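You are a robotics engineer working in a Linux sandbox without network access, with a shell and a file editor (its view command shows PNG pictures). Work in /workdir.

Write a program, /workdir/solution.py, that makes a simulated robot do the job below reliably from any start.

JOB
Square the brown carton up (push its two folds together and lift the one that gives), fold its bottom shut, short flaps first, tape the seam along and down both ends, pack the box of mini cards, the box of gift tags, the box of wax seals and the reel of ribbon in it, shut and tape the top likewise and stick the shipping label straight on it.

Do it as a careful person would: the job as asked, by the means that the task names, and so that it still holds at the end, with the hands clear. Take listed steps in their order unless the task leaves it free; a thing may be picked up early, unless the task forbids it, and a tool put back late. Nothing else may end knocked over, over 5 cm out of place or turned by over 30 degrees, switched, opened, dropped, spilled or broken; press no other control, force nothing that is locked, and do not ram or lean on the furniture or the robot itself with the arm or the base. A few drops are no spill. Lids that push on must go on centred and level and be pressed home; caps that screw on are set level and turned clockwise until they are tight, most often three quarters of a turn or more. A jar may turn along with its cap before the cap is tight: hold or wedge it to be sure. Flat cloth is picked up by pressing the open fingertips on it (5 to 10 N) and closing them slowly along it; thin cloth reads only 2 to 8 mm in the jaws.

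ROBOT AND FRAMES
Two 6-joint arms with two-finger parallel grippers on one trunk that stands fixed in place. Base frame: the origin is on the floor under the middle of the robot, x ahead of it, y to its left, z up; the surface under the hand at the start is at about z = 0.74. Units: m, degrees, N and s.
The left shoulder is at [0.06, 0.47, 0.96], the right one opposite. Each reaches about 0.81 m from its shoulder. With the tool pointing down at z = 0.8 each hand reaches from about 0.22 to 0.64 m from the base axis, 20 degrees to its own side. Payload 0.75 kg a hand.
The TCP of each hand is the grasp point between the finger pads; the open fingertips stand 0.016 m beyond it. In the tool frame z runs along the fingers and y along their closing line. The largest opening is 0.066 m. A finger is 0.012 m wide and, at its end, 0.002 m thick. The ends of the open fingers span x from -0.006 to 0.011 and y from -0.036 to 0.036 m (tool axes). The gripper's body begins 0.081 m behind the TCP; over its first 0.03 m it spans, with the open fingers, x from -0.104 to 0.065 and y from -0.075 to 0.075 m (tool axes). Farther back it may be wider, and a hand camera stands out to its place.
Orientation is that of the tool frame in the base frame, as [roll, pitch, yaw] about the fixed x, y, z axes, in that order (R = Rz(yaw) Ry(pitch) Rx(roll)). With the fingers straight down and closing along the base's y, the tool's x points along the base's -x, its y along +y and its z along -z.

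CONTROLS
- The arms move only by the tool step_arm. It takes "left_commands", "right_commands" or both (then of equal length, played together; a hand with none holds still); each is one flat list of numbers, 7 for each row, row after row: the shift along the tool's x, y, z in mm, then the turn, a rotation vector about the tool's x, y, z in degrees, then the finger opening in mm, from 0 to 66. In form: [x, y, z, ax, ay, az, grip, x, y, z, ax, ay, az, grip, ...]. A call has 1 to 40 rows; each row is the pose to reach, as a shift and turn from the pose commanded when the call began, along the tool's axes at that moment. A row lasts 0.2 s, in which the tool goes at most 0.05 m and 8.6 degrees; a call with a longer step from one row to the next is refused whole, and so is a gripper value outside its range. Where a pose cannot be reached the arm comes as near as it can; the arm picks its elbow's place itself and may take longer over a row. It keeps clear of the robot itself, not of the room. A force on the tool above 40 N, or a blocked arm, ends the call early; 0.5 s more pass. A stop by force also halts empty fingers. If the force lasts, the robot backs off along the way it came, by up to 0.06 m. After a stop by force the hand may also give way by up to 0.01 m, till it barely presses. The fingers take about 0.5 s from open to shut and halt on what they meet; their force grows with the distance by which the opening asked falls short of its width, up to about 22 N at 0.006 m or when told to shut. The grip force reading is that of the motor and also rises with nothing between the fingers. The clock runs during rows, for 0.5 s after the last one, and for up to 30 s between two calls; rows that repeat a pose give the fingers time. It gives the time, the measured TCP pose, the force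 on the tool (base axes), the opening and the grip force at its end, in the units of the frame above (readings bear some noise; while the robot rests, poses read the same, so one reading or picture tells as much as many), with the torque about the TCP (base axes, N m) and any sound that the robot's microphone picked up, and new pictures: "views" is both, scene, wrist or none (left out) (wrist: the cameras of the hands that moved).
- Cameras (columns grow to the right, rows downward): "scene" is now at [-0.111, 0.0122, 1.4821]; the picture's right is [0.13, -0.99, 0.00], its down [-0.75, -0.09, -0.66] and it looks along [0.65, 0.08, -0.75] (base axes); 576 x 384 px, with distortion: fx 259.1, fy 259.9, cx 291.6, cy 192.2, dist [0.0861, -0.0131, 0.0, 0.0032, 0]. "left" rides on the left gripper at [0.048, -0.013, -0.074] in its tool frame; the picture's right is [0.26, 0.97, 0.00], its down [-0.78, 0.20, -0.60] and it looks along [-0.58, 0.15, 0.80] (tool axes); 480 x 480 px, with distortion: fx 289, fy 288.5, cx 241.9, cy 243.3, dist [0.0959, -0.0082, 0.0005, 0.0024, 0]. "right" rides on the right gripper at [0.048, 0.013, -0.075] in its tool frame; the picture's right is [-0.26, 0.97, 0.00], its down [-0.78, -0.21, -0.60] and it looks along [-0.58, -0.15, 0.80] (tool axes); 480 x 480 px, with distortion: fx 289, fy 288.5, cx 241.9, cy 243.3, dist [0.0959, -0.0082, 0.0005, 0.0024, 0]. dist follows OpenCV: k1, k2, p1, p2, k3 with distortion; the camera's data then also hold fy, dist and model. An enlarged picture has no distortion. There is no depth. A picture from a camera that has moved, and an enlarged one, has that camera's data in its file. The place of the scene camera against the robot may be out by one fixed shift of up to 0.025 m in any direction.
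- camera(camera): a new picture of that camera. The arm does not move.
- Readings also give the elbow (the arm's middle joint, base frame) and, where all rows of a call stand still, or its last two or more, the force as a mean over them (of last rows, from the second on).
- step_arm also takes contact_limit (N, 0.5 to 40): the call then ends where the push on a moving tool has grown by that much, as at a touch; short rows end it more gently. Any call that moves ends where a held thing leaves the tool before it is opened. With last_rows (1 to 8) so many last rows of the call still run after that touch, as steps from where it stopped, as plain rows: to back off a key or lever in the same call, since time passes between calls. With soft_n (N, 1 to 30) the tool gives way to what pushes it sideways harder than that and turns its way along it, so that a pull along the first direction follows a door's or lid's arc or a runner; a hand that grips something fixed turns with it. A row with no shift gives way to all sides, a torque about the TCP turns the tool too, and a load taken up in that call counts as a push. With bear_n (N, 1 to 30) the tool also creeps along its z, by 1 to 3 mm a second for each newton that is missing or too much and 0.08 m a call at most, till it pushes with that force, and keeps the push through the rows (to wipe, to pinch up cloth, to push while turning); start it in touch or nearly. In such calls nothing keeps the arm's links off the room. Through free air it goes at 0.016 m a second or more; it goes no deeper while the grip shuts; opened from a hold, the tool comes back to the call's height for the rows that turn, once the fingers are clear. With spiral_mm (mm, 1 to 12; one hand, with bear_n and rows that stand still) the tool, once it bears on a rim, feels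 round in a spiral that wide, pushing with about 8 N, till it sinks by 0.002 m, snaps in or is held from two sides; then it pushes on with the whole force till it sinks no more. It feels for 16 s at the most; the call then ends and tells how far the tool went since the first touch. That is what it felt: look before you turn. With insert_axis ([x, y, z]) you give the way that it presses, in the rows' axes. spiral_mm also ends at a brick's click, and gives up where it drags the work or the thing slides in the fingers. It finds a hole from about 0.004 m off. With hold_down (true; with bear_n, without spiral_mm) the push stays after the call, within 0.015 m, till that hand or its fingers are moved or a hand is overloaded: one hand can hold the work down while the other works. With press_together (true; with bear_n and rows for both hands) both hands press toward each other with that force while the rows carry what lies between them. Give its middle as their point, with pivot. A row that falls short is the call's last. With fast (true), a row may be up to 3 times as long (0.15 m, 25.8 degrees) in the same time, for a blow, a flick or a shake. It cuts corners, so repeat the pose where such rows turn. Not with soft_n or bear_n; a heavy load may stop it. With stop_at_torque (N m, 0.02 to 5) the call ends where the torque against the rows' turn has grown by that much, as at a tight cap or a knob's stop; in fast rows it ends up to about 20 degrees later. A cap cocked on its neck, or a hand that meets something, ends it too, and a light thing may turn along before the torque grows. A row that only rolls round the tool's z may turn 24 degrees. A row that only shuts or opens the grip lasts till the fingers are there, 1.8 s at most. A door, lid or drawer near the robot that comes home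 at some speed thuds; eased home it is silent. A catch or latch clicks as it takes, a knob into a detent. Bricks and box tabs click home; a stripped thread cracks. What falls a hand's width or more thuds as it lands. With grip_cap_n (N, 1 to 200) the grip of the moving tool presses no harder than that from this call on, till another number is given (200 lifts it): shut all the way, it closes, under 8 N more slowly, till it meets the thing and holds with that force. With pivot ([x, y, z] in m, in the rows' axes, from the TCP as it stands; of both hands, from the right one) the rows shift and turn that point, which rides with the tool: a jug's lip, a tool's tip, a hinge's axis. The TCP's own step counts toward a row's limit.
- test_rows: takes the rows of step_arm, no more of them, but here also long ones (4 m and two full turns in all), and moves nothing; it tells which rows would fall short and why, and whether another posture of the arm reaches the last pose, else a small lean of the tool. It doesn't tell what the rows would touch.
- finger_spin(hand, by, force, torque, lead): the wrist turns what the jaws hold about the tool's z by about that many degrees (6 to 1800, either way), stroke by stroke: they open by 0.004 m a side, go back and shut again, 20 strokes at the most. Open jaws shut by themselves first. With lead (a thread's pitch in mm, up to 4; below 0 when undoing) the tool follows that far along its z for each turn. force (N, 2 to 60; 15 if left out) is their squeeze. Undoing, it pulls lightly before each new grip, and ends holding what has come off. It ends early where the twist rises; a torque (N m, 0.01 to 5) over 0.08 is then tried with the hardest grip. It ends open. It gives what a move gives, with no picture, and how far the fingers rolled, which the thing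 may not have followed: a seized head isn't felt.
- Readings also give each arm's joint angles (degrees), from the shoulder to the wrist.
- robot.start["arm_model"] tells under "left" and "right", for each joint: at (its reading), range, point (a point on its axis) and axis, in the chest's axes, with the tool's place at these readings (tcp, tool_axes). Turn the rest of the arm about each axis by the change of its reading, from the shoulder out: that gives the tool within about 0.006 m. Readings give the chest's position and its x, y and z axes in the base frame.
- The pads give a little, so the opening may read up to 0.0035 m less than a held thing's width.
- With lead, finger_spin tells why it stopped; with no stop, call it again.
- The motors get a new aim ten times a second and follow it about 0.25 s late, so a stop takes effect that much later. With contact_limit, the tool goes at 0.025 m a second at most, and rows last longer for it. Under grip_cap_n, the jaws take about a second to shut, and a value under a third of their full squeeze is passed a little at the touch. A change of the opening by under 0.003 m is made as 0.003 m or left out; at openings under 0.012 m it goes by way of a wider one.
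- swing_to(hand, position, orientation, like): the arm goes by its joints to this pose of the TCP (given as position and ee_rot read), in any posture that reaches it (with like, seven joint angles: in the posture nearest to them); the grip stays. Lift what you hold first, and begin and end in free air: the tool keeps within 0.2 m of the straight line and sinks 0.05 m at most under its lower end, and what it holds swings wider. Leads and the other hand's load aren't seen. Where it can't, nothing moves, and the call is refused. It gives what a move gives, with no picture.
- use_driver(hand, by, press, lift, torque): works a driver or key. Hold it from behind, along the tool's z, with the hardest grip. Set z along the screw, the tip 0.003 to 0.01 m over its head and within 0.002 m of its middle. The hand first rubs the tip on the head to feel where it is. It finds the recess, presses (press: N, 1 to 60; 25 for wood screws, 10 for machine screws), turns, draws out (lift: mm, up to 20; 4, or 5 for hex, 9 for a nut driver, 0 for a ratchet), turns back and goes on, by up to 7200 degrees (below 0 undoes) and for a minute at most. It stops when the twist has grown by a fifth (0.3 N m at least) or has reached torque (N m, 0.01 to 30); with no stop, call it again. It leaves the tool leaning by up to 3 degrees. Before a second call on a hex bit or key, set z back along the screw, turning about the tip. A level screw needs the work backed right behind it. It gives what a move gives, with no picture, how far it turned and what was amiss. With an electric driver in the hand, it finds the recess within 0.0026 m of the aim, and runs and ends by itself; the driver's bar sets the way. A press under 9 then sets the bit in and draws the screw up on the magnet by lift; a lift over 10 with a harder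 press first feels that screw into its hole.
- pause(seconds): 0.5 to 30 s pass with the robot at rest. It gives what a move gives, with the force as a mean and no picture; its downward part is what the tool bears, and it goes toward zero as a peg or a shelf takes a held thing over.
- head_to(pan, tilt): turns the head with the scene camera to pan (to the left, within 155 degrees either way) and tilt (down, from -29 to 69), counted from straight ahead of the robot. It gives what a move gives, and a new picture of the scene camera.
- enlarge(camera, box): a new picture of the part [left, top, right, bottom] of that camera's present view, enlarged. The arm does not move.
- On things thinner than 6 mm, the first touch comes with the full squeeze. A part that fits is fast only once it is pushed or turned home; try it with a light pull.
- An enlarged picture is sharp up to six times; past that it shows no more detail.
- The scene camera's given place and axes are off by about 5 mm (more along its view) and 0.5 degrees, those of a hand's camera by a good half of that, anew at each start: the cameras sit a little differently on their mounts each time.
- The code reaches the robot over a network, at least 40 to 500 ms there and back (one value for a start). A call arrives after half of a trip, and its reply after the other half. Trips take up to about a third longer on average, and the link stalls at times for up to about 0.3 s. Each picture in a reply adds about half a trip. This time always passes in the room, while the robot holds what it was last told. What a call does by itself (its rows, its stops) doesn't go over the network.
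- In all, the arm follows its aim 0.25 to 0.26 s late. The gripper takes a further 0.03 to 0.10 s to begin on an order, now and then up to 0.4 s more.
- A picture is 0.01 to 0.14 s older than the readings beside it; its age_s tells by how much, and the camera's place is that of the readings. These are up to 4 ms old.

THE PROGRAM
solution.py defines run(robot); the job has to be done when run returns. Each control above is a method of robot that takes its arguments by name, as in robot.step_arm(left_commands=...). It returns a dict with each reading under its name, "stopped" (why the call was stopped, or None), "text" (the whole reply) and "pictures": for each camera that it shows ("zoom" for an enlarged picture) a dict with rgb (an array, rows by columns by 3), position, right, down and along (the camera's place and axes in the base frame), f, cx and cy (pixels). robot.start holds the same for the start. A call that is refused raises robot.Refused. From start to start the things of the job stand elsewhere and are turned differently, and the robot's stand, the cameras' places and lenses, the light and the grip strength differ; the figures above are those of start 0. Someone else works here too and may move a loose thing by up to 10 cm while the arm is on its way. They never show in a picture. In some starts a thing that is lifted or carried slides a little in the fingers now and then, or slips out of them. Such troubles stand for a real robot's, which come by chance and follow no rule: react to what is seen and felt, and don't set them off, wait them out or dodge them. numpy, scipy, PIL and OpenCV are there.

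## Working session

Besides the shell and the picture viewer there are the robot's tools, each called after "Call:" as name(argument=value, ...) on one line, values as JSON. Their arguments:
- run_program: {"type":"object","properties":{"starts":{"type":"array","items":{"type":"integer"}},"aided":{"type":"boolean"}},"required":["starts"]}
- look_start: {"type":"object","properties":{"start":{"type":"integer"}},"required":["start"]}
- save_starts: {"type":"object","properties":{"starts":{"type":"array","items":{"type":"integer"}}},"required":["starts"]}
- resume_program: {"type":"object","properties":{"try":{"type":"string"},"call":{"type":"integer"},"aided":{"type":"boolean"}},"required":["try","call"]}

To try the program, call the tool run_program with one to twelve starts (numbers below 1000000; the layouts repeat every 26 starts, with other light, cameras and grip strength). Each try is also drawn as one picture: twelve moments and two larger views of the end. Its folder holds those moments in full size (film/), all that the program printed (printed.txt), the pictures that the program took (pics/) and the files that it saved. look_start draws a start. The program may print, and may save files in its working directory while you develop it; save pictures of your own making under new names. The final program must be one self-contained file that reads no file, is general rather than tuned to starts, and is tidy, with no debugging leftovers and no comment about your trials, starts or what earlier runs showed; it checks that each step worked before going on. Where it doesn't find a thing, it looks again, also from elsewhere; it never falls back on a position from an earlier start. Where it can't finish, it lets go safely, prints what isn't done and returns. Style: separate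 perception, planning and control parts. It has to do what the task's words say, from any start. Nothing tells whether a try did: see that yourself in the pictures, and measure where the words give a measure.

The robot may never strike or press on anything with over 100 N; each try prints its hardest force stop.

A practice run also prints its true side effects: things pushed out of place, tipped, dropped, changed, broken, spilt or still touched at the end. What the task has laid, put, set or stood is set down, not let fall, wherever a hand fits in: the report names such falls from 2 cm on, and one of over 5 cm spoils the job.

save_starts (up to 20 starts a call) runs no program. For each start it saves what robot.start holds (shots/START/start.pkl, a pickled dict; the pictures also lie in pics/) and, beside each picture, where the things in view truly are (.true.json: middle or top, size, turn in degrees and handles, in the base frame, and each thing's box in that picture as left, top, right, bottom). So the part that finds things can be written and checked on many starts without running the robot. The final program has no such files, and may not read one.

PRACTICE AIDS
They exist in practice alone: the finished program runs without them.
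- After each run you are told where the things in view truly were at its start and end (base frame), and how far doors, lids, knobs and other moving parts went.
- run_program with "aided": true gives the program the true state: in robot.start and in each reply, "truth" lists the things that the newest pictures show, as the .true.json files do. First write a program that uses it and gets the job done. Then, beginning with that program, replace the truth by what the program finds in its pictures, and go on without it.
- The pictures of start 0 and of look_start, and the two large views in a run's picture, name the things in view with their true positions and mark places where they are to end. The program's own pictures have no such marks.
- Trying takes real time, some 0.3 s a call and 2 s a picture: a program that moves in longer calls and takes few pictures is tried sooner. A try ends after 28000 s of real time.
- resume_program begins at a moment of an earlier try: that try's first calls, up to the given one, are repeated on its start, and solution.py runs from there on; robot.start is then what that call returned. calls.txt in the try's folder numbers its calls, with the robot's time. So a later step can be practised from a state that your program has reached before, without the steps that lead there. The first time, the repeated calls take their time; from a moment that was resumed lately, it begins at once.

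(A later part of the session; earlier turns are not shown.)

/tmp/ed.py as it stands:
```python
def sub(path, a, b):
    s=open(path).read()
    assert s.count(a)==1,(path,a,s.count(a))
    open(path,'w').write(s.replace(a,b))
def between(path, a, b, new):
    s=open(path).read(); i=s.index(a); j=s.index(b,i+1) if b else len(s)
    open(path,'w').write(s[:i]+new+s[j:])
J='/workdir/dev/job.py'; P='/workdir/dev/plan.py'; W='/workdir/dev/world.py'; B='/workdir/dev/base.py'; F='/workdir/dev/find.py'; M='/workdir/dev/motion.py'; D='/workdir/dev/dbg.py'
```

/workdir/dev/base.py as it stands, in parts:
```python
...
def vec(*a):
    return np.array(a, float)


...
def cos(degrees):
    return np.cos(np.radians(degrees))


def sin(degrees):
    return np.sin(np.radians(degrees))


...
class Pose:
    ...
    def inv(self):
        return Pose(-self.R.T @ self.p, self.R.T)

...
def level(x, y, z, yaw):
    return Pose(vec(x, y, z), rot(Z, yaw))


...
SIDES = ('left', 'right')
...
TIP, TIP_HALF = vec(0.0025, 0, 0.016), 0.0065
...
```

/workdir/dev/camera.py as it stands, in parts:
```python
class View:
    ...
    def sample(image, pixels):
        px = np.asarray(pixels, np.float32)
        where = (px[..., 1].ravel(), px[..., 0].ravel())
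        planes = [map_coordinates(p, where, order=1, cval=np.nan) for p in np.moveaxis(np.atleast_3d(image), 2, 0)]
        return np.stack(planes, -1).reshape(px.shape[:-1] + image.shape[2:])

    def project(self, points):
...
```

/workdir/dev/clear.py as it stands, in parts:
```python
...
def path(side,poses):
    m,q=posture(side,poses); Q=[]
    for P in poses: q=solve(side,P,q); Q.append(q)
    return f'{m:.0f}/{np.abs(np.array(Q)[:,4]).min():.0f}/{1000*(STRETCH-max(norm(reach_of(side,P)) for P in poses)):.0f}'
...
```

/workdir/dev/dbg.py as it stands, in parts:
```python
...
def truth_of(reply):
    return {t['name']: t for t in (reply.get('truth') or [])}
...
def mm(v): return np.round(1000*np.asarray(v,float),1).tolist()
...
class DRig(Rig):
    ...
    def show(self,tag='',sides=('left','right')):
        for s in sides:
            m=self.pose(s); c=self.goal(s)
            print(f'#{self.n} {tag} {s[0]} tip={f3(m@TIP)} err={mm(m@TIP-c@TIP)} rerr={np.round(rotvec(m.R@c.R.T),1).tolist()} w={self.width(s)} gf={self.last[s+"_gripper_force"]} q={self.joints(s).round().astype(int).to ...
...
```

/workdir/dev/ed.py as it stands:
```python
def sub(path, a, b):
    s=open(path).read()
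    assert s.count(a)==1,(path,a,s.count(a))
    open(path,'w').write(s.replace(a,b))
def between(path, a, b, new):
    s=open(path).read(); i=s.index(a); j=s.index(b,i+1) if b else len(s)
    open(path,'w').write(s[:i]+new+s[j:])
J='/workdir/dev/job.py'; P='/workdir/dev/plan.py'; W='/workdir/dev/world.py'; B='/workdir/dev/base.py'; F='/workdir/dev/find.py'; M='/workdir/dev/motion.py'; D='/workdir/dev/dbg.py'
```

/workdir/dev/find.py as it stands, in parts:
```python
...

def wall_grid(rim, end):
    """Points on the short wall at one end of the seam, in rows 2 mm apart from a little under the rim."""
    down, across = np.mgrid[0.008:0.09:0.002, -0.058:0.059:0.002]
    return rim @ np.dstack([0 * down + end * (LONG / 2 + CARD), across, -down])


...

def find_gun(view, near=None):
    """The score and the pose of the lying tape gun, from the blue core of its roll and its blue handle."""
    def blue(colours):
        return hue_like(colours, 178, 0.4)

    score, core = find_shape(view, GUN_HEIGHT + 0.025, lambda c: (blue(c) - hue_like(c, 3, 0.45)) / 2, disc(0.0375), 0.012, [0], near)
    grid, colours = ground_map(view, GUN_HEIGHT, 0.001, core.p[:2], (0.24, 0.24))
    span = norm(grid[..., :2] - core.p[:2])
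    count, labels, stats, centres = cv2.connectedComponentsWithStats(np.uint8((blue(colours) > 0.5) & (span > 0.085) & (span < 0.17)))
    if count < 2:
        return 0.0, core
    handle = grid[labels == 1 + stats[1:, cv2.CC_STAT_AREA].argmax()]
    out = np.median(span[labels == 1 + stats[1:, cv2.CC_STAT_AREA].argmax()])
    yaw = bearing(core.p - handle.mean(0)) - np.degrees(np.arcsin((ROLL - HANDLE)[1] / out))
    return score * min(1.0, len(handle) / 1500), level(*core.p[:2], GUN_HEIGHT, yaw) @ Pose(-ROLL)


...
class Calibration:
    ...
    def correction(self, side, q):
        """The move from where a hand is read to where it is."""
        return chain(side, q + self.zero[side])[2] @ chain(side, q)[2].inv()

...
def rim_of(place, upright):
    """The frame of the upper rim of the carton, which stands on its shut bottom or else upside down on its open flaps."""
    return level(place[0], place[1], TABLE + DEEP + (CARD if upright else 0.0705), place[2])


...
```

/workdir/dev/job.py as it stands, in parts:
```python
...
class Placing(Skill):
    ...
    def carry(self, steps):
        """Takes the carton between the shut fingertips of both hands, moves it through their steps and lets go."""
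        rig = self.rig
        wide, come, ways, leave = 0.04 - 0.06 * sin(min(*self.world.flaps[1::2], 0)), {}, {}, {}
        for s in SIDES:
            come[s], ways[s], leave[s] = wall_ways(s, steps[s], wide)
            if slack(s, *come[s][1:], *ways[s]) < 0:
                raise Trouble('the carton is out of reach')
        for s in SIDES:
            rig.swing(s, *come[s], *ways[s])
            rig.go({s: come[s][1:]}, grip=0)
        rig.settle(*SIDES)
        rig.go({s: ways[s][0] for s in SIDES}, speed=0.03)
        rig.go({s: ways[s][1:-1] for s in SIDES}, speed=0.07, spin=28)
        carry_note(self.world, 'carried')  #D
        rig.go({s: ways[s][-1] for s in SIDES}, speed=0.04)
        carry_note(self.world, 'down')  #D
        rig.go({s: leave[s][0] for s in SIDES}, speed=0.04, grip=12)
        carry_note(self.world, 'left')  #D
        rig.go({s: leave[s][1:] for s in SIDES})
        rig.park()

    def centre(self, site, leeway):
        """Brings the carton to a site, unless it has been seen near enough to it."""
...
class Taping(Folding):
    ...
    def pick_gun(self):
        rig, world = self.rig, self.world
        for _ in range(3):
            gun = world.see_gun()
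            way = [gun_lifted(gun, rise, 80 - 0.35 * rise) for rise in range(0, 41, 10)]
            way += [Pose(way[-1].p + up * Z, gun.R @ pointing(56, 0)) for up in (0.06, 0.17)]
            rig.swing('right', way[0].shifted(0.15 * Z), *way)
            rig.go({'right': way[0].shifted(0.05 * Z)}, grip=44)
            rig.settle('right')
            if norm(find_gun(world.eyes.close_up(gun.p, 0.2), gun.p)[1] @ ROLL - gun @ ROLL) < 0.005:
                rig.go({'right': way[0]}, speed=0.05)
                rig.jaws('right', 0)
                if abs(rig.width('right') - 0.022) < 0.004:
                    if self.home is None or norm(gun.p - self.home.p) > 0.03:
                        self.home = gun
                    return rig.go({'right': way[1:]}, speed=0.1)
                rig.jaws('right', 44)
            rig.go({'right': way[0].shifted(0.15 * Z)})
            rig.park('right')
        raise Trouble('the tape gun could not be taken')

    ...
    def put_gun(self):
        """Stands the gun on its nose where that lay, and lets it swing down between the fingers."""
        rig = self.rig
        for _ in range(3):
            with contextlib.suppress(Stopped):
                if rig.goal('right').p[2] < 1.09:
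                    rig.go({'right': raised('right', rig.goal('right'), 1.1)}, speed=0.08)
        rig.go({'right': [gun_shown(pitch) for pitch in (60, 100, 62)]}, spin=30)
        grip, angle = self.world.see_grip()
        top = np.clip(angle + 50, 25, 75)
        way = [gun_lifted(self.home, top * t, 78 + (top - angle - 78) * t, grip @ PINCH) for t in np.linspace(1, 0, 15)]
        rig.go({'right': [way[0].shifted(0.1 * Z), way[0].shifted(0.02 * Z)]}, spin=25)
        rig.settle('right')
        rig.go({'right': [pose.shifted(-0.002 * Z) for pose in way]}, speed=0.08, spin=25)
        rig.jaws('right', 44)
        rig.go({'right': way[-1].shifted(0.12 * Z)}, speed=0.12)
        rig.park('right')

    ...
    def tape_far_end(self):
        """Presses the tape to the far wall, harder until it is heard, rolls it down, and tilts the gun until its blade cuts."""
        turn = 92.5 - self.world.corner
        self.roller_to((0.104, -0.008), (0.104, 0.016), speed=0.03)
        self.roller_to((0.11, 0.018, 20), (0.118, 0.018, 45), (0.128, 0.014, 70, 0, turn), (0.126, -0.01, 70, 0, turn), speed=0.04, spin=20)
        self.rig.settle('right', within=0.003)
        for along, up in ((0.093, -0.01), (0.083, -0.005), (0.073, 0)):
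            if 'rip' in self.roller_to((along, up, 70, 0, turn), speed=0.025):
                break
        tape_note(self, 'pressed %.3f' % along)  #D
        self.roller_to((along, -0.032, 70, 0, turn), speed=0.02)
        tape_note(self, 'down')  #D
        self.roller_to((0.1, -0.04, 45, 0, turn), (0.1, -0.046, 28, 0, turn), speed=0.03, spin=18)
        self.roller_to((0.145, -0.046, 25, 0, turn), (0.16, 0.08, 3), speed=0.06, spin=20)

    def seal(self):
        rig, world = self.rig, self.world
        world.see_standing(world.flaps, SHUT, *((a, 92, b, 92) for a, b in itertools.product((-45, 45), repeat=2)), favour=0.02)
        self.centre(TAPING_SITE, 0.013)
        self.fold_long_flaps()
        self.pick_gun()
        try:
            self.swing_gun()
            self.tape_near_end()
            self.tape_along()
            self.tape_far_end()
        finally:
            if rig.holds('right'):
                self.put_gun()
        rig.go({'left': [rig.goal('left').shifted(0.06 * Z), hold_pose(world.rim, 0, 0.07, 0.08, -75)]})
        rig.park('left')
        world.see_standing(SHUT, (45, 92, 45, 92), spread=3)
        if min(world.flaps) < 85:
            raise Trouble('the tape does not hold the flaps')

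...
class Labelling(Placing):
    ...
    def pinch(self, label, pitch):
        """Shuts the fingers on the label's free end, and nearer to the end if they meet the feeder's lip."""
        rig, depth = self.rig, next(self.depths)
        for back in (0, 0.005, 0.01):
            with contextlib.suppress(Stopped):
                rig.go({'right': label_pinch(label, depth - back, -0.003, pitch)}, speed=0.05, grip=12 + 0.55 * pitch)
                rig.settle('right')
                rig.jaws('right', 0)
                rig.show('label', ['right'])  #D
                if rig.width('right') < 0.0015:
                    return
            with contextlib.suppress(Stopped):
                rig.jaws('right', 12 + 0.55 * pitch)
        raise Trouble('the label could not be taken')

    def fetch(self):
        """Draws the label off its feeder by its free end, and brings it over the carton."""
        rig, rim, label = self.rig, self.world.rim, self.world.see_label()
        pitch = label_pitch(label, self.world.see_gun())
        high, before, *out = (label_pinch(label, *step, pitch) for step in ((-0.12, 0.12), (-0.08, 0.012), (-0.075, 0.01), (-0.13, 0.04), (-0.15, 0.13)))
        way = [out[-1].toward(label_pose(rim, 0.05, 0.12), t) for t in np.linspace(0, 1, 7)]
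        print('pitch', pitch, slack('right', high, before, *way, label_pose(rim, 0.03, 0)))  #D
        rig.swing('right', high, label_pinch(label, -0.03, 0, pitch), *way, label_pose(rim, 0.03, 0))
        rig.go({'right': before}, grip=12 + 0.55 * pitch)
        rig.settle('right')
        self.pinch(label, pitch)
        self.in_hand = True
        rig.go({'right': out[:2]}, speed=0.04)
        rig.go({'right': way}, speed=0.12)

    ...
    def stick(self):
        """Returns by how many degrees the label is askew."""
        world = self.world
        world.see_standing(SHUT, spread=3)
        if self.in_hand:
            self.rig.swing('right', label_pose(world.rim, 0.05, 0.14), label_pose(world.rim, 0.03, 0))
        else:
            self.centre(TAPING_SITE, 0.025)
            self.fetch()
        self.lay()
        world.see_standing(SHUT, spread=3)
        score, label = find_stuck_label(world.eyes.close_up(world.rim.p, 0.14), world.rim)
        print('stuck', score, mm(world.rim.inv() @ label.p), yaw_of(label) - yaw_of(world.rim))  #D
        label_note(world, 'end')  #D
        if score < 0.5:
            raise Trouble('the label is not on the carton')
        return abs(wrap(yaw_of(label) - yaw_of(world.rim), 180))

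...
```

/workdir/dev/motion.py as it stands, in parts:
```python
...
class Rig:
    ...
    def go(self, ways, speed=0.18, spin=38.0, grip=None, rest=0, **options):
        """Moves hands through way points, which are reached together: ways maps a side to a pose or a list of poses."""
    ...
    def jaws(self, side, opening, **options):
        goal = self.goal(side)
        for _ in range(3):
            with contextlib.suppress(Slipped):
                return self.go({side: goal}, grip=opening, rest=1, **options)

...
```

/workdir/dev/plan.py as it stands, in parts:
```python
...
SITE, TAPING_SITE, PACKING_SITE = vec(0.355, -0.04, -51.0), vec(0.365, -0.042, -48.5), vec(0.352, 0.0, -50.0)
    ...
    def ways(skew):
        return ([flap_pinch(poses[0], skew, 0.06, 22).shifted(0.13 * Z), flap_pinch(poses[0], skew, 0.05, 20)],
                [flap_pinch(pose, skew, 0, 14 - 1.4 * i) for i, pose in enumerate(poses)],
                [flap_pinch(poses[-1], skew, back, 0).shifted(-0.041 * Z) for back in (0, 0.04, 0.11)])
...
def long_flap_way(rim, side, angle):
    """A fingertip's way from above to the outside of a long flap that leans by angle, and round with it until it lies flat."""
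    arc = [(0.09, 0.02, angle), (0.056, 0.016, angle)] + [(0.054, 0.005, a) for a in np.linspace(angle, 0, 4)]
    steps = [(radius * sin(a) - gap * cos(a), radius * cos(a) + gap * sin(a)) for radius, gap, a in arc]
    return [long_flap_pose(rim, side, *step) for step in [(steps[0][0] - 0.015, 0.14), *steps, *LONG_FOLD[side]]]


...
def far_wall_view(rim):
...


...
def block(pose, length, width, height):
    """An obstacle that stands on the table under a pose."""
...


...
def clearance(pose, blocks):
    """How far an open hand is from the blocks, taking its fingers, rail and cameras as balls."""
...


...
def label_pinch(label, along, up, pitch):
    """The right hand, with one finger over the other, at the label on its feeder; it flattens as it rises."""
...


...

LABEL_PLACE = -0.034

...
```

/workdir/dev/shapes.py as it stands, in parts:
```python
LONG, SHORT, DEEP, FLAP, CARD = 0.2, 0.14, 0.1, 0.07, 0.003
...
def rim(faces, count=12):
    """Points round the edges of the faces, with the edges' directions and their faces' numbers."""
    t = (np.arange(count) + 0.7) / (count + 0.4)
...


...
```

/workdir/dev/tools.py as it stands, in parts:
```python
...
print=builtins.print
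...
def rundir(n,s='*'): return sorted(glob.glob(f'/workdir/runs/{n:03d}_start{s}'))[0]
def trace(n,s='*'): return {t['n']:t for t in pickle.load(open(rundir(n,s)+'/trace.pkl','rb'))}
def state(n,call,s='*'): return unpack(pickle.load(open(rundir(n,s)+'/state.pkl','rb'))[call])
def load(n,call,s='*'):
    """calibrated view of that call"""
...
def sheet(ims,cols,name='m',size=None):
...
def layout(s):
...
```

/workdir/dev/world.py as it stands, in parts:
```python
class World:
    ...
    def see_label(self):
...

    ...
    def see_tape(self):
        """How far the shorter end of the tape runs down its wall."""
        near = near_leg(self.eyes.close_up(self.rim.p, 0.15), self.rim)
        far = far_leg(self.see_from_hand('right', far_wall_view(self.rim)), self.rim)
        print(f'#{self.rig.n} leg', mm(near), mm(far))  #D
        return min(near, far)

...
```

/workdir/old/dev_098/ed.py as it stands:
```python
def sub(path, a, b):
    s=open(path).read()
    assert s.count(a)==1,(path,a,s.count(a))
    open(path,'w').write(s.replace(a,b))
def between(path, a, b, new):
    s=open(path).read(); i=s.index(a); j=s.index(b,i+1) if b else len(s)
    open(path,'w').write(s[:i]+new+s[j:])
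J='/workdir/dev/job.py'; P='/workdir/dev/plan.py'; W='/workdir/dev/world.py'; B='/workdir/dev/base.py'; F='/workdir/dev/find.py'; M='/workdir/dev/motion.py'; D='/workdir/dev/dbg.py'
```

```bash
cd /workdir && python3 - <<'E'
exec(open('/workdir/dev/tools.py').read())
T=trace(98,75); st=state(98,530,75); rim=st['job']['rim']; cal=st['rig']['calibration']
for c in range(525,534):
    r=T[c]['reply']; o=f"{c} {T[c]['name']} rows {len(T[c]['args'].get('right_commands',[]))//7}"
    if 'left_position' in r:
        for sd in SIDES:
            Pp=cal.correction(sd,np.delete(np.array(r[sd+'_joint angles'],float),2))@Pose(r[sd+'_position'],Rotation.from_euler('xyz',r[sd+'_ee_rot'],degrees=True).as_matrix())
            o+=f" | {sd[0]} tip {mm(rim.inv()@(Pp@TIP))} F {np.round(rim.R.T@np.array(r[sd+'_force']))} w {r[sd+'_grip_width']}"
    print(o, [ (k[13:],v['now']) for k,v in truth_of(r).items() if 'top flap' in k])
print([mm(rim.inv()@(p@TIP)) for p in long_flap_way(rim,'right',-51.8)])
print(T[531]['reply']['text'][:900])
ims=[cv2.imread(rundir(98,75)+f'/pic/{c:03d}_zoom.png')[...,::-1] for c in (524,536)]
sheet(ims,2,size=(640,430))
E
```

```text
525 swing_to rows 0 | l tip [-2.4, 175.9, 128.4] F [-23. -10.  -2.] w 0.0121 | r tip [220.4, -333.0, 237.5] F [4. 7. 1.] w 0.0121 [('front top flap', -55.2), ('left top flap', 83.3), ('right top flap', 87.7), ('back top flap', -53.9)]
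526 swing_to rows 0 | l tip [-0.5, 175.9, 128.7] F [-20.  -9.  -2.] w 0.0121 | r tip [1.4, -168.9, 135.4] F [2. 3. 4.] w 0.0121 [('front top flap', -55.2), ('back top flap', -53.9), ('left top flap', 83.3), ('right top flap', 87.7)]
527 step_arm rows 4 | l tip [-5.0, 160.0, 16.7] F [4. 3. 4.] w 0.0 | r tip [0.4, -157.7, 34.2] F [-1.  1.  5.] w 0.0 [('front top flap', -55.2), ('back top flap', -53.9), ('left top flap', 83.3), ('right top flap', 87.7)]
528 step_arm rows 1 | l tip [1.3, 158.8, 25.9] F [ 1.  2. -6.] w 0.0 | r tip [0.5, -152.1, 38.2] F [ 2. -5.  0.] w 0.0 [('front top flap', -55.2), ('back top flap', -53.9), ('left top flap', 83.3), ('right top flap', 87.7)]
529 step_arm rows 1 | l tip [1.6, 158.1, 26.7] F [ 4.  2. -6.] w 0.0 | r tip [1.3, -150.8, 40.8] F [-1.  1. -9.] w 0.0 [('front top flap', -55.2), ('back top flap', -53.9), ('left top flap', 83.3), ('right top flap', 87.7)]
530 step_arm rows 1 | l tip [1.8, 158.1, 27.1] F [ 4.  3. -6.] w 0.0 | r tip [0.3, -152.4, 41.4] F [-6. 10. -8.] w 0.0 [('front top flap', -55.2), ('back top flap', -53.9), ('left top flap', 83.3), ('right top flap', 87.7)]
531 step_arm rows 23 | l tip [5.6, 60.3, 28.3] F [-0. -0. -5.] w 0.0 | r tip [-6.1, -35.5, 35.8] F [-1.  2. -5.] w 0.0 [('front top flap', -0.3), ('back top flap', 57.8), ('left top flap', 85.8), ('right top flap', 88.9)]
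532 step_arm rows 9 | l tip [5.8, 60.7, 28.8] F [ 1.  0. -4.] w 0.0 | r tip [-8.6, -60.6, 197.6] F [-1.  2. -7.] w 0.0 [('front top flap', -4.4), ('left top flap', 83.4), ('right top flap', 87.8), ('back top flap', 8.1)]
533 swing_to rows 0 | l tip [5.8, 61.0, 29.7] F [ 2.  1. -3.] w 0.0 | r tip [219.9, -330.9, 238.8] F [-0.  3. -7.] w 0.0 [('front top flap', -4.6), ('left top flap', 83.4), ('right top flap', 87.8), ('back top flap', 8.1)]
[[0.0, -168.1, 140.0], [0.0, -153.1, 39.9], [0.0, -123.9, 22.1], [-0.0, -115.5, 29.5], [-0.0, -104.7, 41.7], [-0.0, -90.8, 50.1], [0.0, -75.0, 54.0], [-0.0, -58.0, 52.0], [0.0, -40.0, 46.0], [-0.0, -31.0, 34.0], [0.0, -30.0, 16.0], [0.0, -32.0, -2.0]]
t: 904.6
left_position: [0.4182, 0.0107, 0.8826]
left_ee_rot: [173.3, 54.0, 60.1]
left_force: [-0.2, 0.2, -5.0]
left_ft_torque: [-0.08, -0.22, 0.3]
left_grip_width: 0.0
left_gripper_force: 23.1
left_joint angles: [36.5, 44.1, 0.0, 72.6, 61.3, 63.4, -109.8]
left_elbow: [0.2619, 0.3211, 1.1339]
right_position: [0.3293, -0.0712, 0.889]
right_ee_rot: [179.6, 55.3, -142.5]
right_force: [0.3, 2.1, -4.6]
right_ft_torque: [0.08, -0.3, -0.11]
right_grip_width: 0.0
right_gripper_force: 0.0
right_joint angles: [64.9, 15.4, 0.0, 124.8, 61.8, -24.9, -43.0]
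right_elbow: [0.1181, -0.3459, 1.233]
left joints allow a turn about the tool's z of: [60.0, -280.0]
right joints allow a turn about the tool's z of: [220.0, -130.0]
chest position: [-0.0, 0.0001, 0.96]
chest axes: [[1.0, 0.0, 0.0], [0.0, 1.0, 0.0], [0.0, 0.0, 1.0]]
head pan, tilt: [0.0, 48.1]
stops so far: 1, the hardest at 40 N
stopped in row 21 
```

View /workdir/out/m.png

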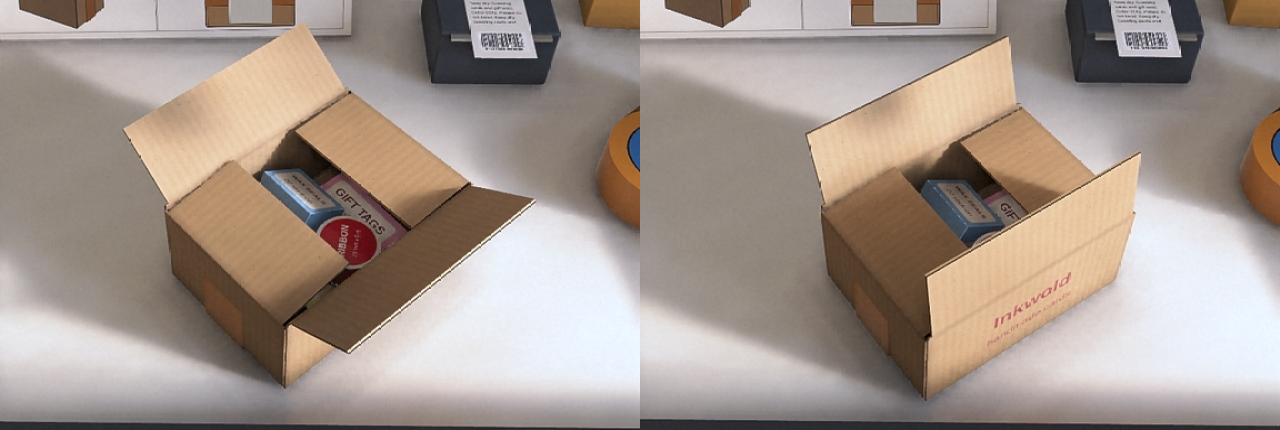

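```bash
cd /workdir && python3 - <<'E'
import sys; sys.path.insert(0,'dev')
from ed import *
between(F,"def wall_grid(rim, end):","def find_gun(",'''def wall_grid(rim, corner, end):
    """Points on the short wall at one end of the seam, in rows 2 mm apart from a little under the rim."""
    down, across = np.mgrid[0.011:0.09:0.002, -0.058:0.059:0.002]
    return rim @ np.dstack([end * (LONG / 2 + CARD) - across * cos(corner), across, -down])


def leg_length(taped):
    return 0.009 + 0.002 * np.argmin(np.append(taped, False))


def far_leg(view, rim, corner):
    """How far the tape, which is of a warmer colour than the card, runs down the far wall."""
    warm = view.sample(view.warm, view.project(wall_grid(rim, corner, 1)))
    return leg_length((warm > np.nanpercentile(warm, 30) + 0.25).sum(1) >= 14)


def near_leg(view, rim, corner):
    """How far the tape runs down the near wall, where it shows from above as a redder band."""
    red = view.sample(view.light + view.warm / 2 - view.tint / 3, view.project(wall_grid(rim, corner, -1)))
    step = cv2.blur(red[:, 4:] - red[:, :-4], (1, 3))
    edges = np.minimum(step[:, :-24], -step[:, 24:])
    return leg_length(cv2.dilate(edges, np.ones((3, 3)))[:, edges.mean(0).argmax()] > 0.06)


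''')
sub(W,"0.15), self.rim)","0.15), self.rim, self.corner)")
sub(W,"far_wall_view(self.rim)), self.rim)","far_wall_view(self.rim)), self.rim, self.corner)")
sub(J,"(0.126, -0.01, 70, 0, turn), speed=0.04","(0.126, -0.002, 70, 0, turn), speed=0.04")
sub(J,"((0.093, -0.01), (0.083, -0.005), (0.073, 0))","((0.093, -0.001), (0.083, 0.002), (0.073, 0.005))")
sub(J,"(along, -0.032, 70, 0, turn)","(along, -0.03, 70, 0, turn)")
sub(J,"""        rig.go({s: ways[s][-1] for s in SIDES}, speed=0.04)
""","""        with contextlib.suppress(Stopped):
            rig.go({s: ways[s][-1] for s in SIDES}, speed=0.04)
""")
sub(J,"itertools.product((-45, 45), repeat=2)), favour=0.02)","itertools.product((-50, 0, 45), repeat=2)), favour=0.02)")
sub(J,"""                rig.jaws('right', 0)
                rig.show('label', ['right'])  #D
""","""                rig.jaws('right', 0)
                rig.show('label', ['right'])  #D
                rig.go({'right': label_pinch(label, depth - back, (back - depth - 0.016) * sin(pitch), pitch)}, speed=0.05, rest=1)
                rig.show('label', ['right'])  #D
""")
sub(J,'"""Shuts the fingers on the label\'s free end, and nearer to the end if they meet the feeder\'s lip."""','"""Shuts the fingers on the label\'s free end and lets that bend up; nearer to the end, if they meet the feeder\'s lip."""')
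sub(J,"""        rig, rim, label = self.rig, self.world.rim, self.world.see_label()
        pitch""","""        self.centre(label_site(self.world.see_label()), 0.02)
        rig, rim, label = self.rig, self.world.rim, self.world.see_label()
        pitch""")
sub(J,"""            self.centre(TAPING_SITE, 0.025)
            self.fetch()""","""            self.fetch()""")
sub(P,"LABEL_PLACE = -0.034",'''def label_site(label):
    """The nearest site to that of taping at which the carton leaves room for the hand at the label."""
    sites = [TAPING_SITE + vec(-0.1 * shift, shift, 0) for shift in np.linspace(0, 0.125, 6)]
    hands = [label_pinch(label, *step, 22) for step in ((-0.08, 0), (-0.13, 0.04))]
    return next((site for site in sites if min(clearance(hand, [block(rim_of(site, True), LONG, SHORT, DEEP + 2 * CARD)])
                                               for hand in hands) > 0.033), sites[-1])


LABEL_PLACE = -0.034''')
E
grep -n "def rim_of" -A4 dev/*.py; python3 - <<'E'
exec(open('/workdir/dev/tools.py').read())
import re
for n,ss in ((96,(56,57,58,59,60,62,63,64,65)),(98,range(66,78))):
  for s in ss:
    L=open(rundir(n,s)+'/log.txt').read(); T=trace(n,s)
    for c in map(int,re.findall(r'#(\d+) leg',L)):
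        z=max(k for k,t in T.items() if k<=c and t['name']=='enlarge'); h=max(k for k,t in T.items() if k<=c and t['name']=='camera'); Jj=state(n,c-1,s)['job']
        print(s,c,round(1000*near_leg(load(n,z,s),Jj['rim'],Jj['corner'])),round(1000*far_leg(load(n,h,s),Jj['rim'],Jj['corner'])),end='; ')
print()
for s in range(26):
    t=layout(s)['shipping label']; label=level(*t['centre'],t['yaw']+90); site=label_site(label)
    if site[1]>-0.04: print(s,site,mm(min(clearance(label_pinch(label,*st,22),[block(rim_of(site,True),LONG,SHORT,DEEP+0.006)]) for st in ((-0.08,0),(-0.13,0.04)))))
E
```

```text
dev/find.py:258:def rim_of(place, upright):
dev/find.py-259-    """The frame of the upper rim of the carton, which stands on its shut bottom or else upside down on its open flaps."""
dev/find.py-260-    return level(place[0], place[1], TABLE + DEEP + (CARD if upright else 0.0705), place[2])
dev/find.py-261-
dev/find.py-262-
56 279 63 57; 57 298 61 57; 57 607 89 89; 58 441 65 55; 58 726 9 89; 59 276 63 9; 59 348 63 9; 60 281 63 57; 60 601 89 89; 62 238 9 9; 62 312 9 57; 62 628 89 89; 63 266 65 57; 63 626 89 39; 64 244 61 57; 64 616 89 89; 65 269 63 55; 65 579 89 89; 66 285 9 57; 66 365 9 57; 66 441 9 57; 67 248 9 57; 67 545 89 89; 68 298 61 55; 68 616 89 89; 69 290 9 59; 69 598 89 89; 70 271 63 59; 70 573 89 89; 71 236 9 57; 71 532 89 89; 72 268 9 55; 72 567 89 89; 73 334 67 59; 73 636 89 9; 73 710 89 89; 74 263 9 57; 74 554 89 89; 75 306 9 57; 75 661 89 89; 76 309 9 57; 76 606 89 89; 77 270 63 59; 77 587 89 89; 
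10 [  0.3625  -0.017  -48.5   ] 45.5
22 [  0.3525   0.083  -48.5   ] 42.5
23 [  0.3625  -0.017  -48.5   ] 37.4
```

```bash
cd /workdir && ls dev && wc -l dev/*.py && cat dev/mk.sh && grep -n "def wall_grid" -A75 dev/find.py
```

```text
base.py
camera.py
clear.py
crop.py
dbg.py
dry.py
ed.py
eyes.py
far.py
find.py
geo.py
gunrep.py
job.py
layouts.pkl
lg.sh
maps.py
mk.sh
mm.py
montage.py
motion.py
plan.py
shapes.py
tidy_test.py
tips.py
tools.py
undef.py
walls.py
world.py
   200 dev/base.py
    75 dev/camera.py
    48 dev/clear.py
    10 dev/crop.py
   151 dev/dbg.py
    54 dev/dry.py
     8 dev/ed.py
    26 dev/eyes.py
     8 dev/far.py
   267 dev/find.py
    72 dev/geo.py
    23 dev/gunrep.py
   676 dev/job.py
    19 dev/maps.py
    24 dev/mm.py
    15 dev/montage.py
   170 dev/motion.py
   442 dev/plan.py
   108 dev/shapes.py
    48 dev/tidy_test.py
    12 dev/tips.py
    45 dev/tools.py
    16 dev/undef.py
    10 dev/walls.py
   125 dev/world.py
  2652 total
#!/bin/bash
# usage: mk.sh experiment.py
cd /workdir; cat dev/base.py dev/camera.py dev/shapes.py dev/find.py dev/plan.py dev/motion.py dev/eyes.py dev/world.py dev/job.py dev/dbg.py "$@" > solution.py; python3 -m py_compile solution.py; python3 -m pyflakes solution.py 2>/dev/null | grep undefined
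exit 0
82:def wall_grid(rim, corner, end):
83-    """Points on the short wall at one end of the seam, in rows 2 mm apart from a little under the rim."""
84-    down, across = np.mgrid[0.011:0.09:0.002, -0.058:0.059:0.002]
85-    return rim @ np.dstack([end * (LONG / 2 + CARD) - across * cos(corner), across, -down])
86-
87-
88-def leg_length(taped):
89-    return 0.009 + 0.002 * np.argmin(np.append(taped, False))
90-
91-
92-def far_leg(view, rim, corner):
93-    """How far the tape, which is of a warmer colour than the card, runs down the far wall."""
94-    warm = view.sample(view.warm, view.project(wall_grid(rim, corner, 1)))
95-    return leg_length((warm > np.nanpercentile(warm, 30) + 0.25).sum(1) >= 14)
96-
97-
98-def near_leg(view, rim, corner):
99-    """How far the tape runs down the near wall, where it shows from above as a redder band."""
100-    red = view.sample(view.light + view.warm / 2 - view.tint / 3, view.project(wall_grid(rim, corner, -1)))
101-    step = cv2.blur(red[:, 4:] - red[:, :-4], (1, 3))
102-    edges = np.minimum(step[:, :-24], -step[:, 24:])
103-    return leg_length(cv2.dilate(edges, np.ones((3, 3)))[:, edges.mean(0).argmax()] > 0.06)
104-
105-
106-def find_gun(view, near=None):
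107-    """The score and the pose of the lying tape gun, from the blue core of its roll and its blue handle."""
108-    def blue(colours):
109-        return hue_like(colours, 178, 0.4)
110-
111-    score, core = find_shape(view, GUN_HEIGHT + 0.025, lambda c: (blue(c) - hue_like(c, 3, 0.45)) / 2, disc(0.0375), 0.012, [0], near)
112-    grid, colours = ground_map(view, GUN_HEIGHT, 0.001, core.p[:2], (0.24, 0.24))
113-    span = norm(grid[..., :2] - core.p[:2])
114-    count, labels, stats, centres = cv2.connectedComponentsWithStats(np.uint8((blue(colours) > 0.5) & (span > 0.085) & (span < 0.17)))
115-    if count < 2:
116-        return 0.0, core
117-    handle = grid[labels == 1 + stats[1:, cv2.CC_STAT_AREA].argmax()]
118-    out = np.median(span[labels == 1 + stats[1:, cv2.CC_STAT_AREA].argmax()])
119-    yaw = bearing(core.p - handle.mean(0)) - np.degrees(np.arcsin((ROLL - HANDLE)[1] / out))
120-    return score * min(1.0, len(handle) / 1500), level(*core.p[:2], GUN_HEIGHT, yaw) @ Pose(-ROLL)
121-
122-
123-def grip_on_gun(angle, along=-0.085, up=-0.005):
124-    """The hand on the gun's handle, in the gun's frame; the angle counts from the handle toward the roll's axis."""
125-    return Pose(vec(along, HANDLE[1], up), tool_axes(vec(cos(angle), 0, sin(angle)), y=Y))
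126-
127-
128-def fit_held_gun(view, hand):
129-    """How the gun sits between the fingers, from the outlines of its handle and roll: the score and the grip's numbers."""
130-    turns = np.arange(0, 360, 10)
131-    roll = np.array([ROLL + 0.055 * heading(a) + z * Z for a in turns for z in (-0.024, 0.024)])
132-    handle = HANDLE + np.array(list(itertools.product((-1, 1), repeat=3))) * (0.064, 0.0105, 0.015)
133-    blue, orange = hue_like(view.colours, 178, 0.3), hue_like(view.colours, 0, 0.75)
134-    hidden = ramp(view.light, -1.0, -1.4) * (1 - blue) * (1 - orange)
135-    parts = [(handle, np.cumsum(2 * blue - 1 + hidden, 1)), (roll, np.cumsum(2 * orange - 1 + blue + hidden, 1))]
136-
137-    def score(grip):
138-        gun, total = hand @ grip_on_gun(*grip).inv(), 0.0
139-        for points, sums in parts:
140-            hull = cv2.convexHull(np.float32(view.project(gun @ points)))[:, 0].astype(float)
141-            step = np.roll(hull, -1, 0) - hull
142-            line = (hull[:, None] + np.linspace(0.01, 0.99, 50)[:, None] * step[:, None]) - (0.5, 0)
143-            total += map_coordinates(sums, (line[..., 1], line[..., 0]), order=1, mode='nearest').mean(1) @ step[:, 1]
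144-        return total / view.scale(gun.p) ** 2 / 0.013
145-
146-    start, unit_step = vec(max(range(0, 100, 4), key=lambda angle: score((angle,))), -0.085, -0.005), vec(3, 0.006, 0.006)
147-    fit = minimize(lambda x: -score(start + x * unit_step), np.zeros(3), method='Nelder-Mead',
148-                   options=dict(initial_simplex=np.vstack([np.zeros(3), np.eye(3)]), xatol=0.02, fatol=1e-4))
149-    return -fit.fun, start + fit.x * unit_step
150-
151-
152-def flat_carton(x, y, yaw):
153-    """The flat carton with its middle there and its back wall toward yaw."""
154-    way = heading(yaw)
155-    return Carton(Pose(vec(x, y, TABLE + 0.0052), np.column_stack([way, -Z, np.cross(Z, way)])), 2.0)
156-
157-
```

```bash
cd /workdir && cat /tmp/near.py; cat dev/tools.py | head -120; diff old/dev_098/find.py dev/find.py
```

```text
exec(open('/workdir/dev/tools.py').read())
import re,sys
n=int(sys.argv[1]); ims=[]
for s in map(int,sys.argv[2:]):
    L=open(rundir(n,s)+'/log.txt').read(); T=trace(n,s)
    for c in map(int,re.findall(r'#(\d+) leg',L)):
        z=max(k for k,t in T.items() if k<=c and t['name']=='enlarge'); hz=max(k for k,t in T.items() if k<=c and t['name']=='camera'); J=state(n,c-1,s)['job']; rim=J['rim']
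        o=[]
        for w,e in ((load(n,z,s),-1),(load(n,hz,s),1)):
            im=rectify(w,rim@vec(e*(LONG/2+CARD),0,0),e*rim.R[:,1],Z,(-0.05,0.05),(-0.1,0.015),0.001,0)
            o.append(np.uint8(np.clip(im*(110/np.median(im[40:100].mean(2))),0,255)))
        im=np.vstack(o); cv2.putText(im,f'{s}:{c}',(2,12),0,0.45,(255,255,255)); ims.append(im)
sheet(ims,13)
import sys,json,pickle,glob
exec(''.join(open('/workdir/dev/'+f+'.py').read() for f in ('base','camera','shapes','find','plan','motion','eyes','world','job','dbg')))
print=builtins.print
def load_png(path):
    d=json.load(open(path[:-4]+'.json')); d['rgb']=cv2.imread(path)[...,::-1]; return View(d)
def rundir(n,s='*'): return sorted(glob.glob(f'/workdir/runs/{n:03d}_start{s}'))[0]
def trace(n,s='*'): return {t['n']:t for t in pickle.load(open(rundir(n,s)+'/trace.pkl','rb'))}
def state(n,call,s='*'): return unpack(pickle.load(open(rundir(n,s)+'/state.pkl','rb'))[call])
def load(n,call,s='*'):
    """calibrated view of that call"""
    t=trace(n,s)[call]; cam=list(t['pics'])[0]; d=dict(t['pics'][cam]); d['rgb']=cv2.imread(f'{rundir(n,s)}/pic/{call:03d}_{cam}.png')[...,::-1]; st=state(n,call,s)
    v=View(d,st['eyes']['white'] if cam=='zoom' else None); name=cam if cam in SIDES else 'scene'
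    v.pose=st['rig']['calibration'].camera(name,v.pose,np.delete(np.array(st['rig']['last'][name+'_joint angles'],float),2) if name in SIDES else None); v.truth=truth_of(t['reply']); return v
def rectify(v,O,ex,ey,xr,yr,res=0.0004,grid=0.01):
    xs=np.arange(xr[0],xr[1],res); ys=np.arange(yr[1],yr[0],-res)
    P=O+xs[None,:,None]*ex+ys[:,None,None]*ey
    uv=v.project(P).astype(np.float32)
    im=cv2.remap(np.ascontiguousarray(v.rgb),uv[...,0],uv[...,1],cv2.INTER_CUBIC)
    if grid:
        for gx in np.arange(np.ceil(xr[0]/grid),xr[1]/grid):
            for gy in np.arange(np.ceil(yr[0]/grid),yr[1]/grid):
                u,w=int(round((gx*grid-xr[0])/res)),int(round((yr[1]-gy*grid)/res))
                big=gx%5==0 and gy%5==0
                cv2.circle(im,(u,w),2 if big else 0,(255,0,0) if big else (0,255,0),-1)
                if big: cv2.putText(im,f'{int(gx)},{int(gy)}',(u+2,w-2),0,0.35,(255,0,0))
    return im
def out(im,name='m'): cv2.imwrite(f'/workdir/out/{name}.png',np.ascontiguousarray(im[...,::-1]))
def draw(v,faces,im=None,col=(0,255,0),reach=0.004,k=1):
    im=np.ascontiguousarray(v.rgb).copy() if im is None else im
    if k!=1 and im.shape==v.rgb.shape: im=cv2.resize(im,None,fx=k,fy=k,interpolation=cv2.INTER_CUBIC)
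    use,n,px,w,sc=match_edges(v,faces,reach); P=v.project(rim(faces)[0][use])
    for a,b,ww in zip(P,px,w):
        cv2.circle(im,tuple(np.round((a+.5)*k*4-2).astype(int)),5,col if ww>0.2 else (255,0,0),-1,cv2.LINE_AA,2)
    return im
def dots(v,pts,im=None,col=(0,255,0)):
    im=np.ascontiguousarray(v.rgb).copy() if im is None else im
    for a in v.project(np.reshape(pts,(-1,3))): cv2.circle(im,tuple(np.round(a*4).clip(-1e5,1e5).astype(int)),5,col,-1,cv2.LINE_AA,2)
    return im
def sheet(ims,cols,name='m',size=None):
    size=size or ims[0].shape[1::-1]; ims=[cv2.resize(i,size,interpolation=cv2.INTER_AREA) for i in ims]; ims+=[0*ims[0]]*(-len(ims)%cols)
    out(np.vstack([np.hstack(ims[i:i+cols]) for i in range(0,len(ims),cols)]),name)
def layout(s):
    T={}
    for f in glob.glob(f'/workdir/shots/{s}/pics/*.true.json'): T.update({x['name']:x for x in json.load(open(f))['things']})
    return T
82c82
< def wall_grid(rim, end):
---
> def wall_grid(rim, corner, end):
84,85c84,85
<     down, across = np.mgrid[0.008:0.09:0.002, -0.058:0.059:0.002]
<     return rim @ np.dstack([0 * down + end * (LONG / 2 + CARD), across, -down])
---
>     down, across = np.mgrid[0.011:0.09:0.002, -0.058:0.059:0.002]
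>     return rim @ np.dstack([end * (LONG / 2 + CARD) - across * cos(corner), across, -down])
89c89
<     return 0.006 + 0.002 * np.argmin(np.append(taped, False))
---
>     return 0.009 + 0.002 * np.argmin(np.append(taped, False))
92c92
< def far_leg(view, rim):
---
> def far_leg(view, rim, corner):
94c94
<     warm = view.sample(view.warm, view.project(wall_grid(rim, 1)))
---
>     warm = view.sample(view.warm, view.project(wall_grid(rim, corner, 1)))
98c98
< def near_leg(view, rim):
---
> def near_leg(view, rim, corner):
100c100
<     red = view.sample(view.light + view.warm / 2 - view.tint / 3, view.project(wall_grid(rim, -1)))
---
>     red = view.sample(view.light + view.warm / 2 - view.tint / 3, view.project(wall_grid(rim, corner, -1)))
103c103
<     return leg_length(cv2.dilate(edges, np.ones((1, 3)))[:, edges.mean(0).argmax()] > 0.05)
---
>     return leg_length(cv2.dilate(edges, np.ones((3, 3)))[:, edges.mean(0).argmax()] > 0.06)
```

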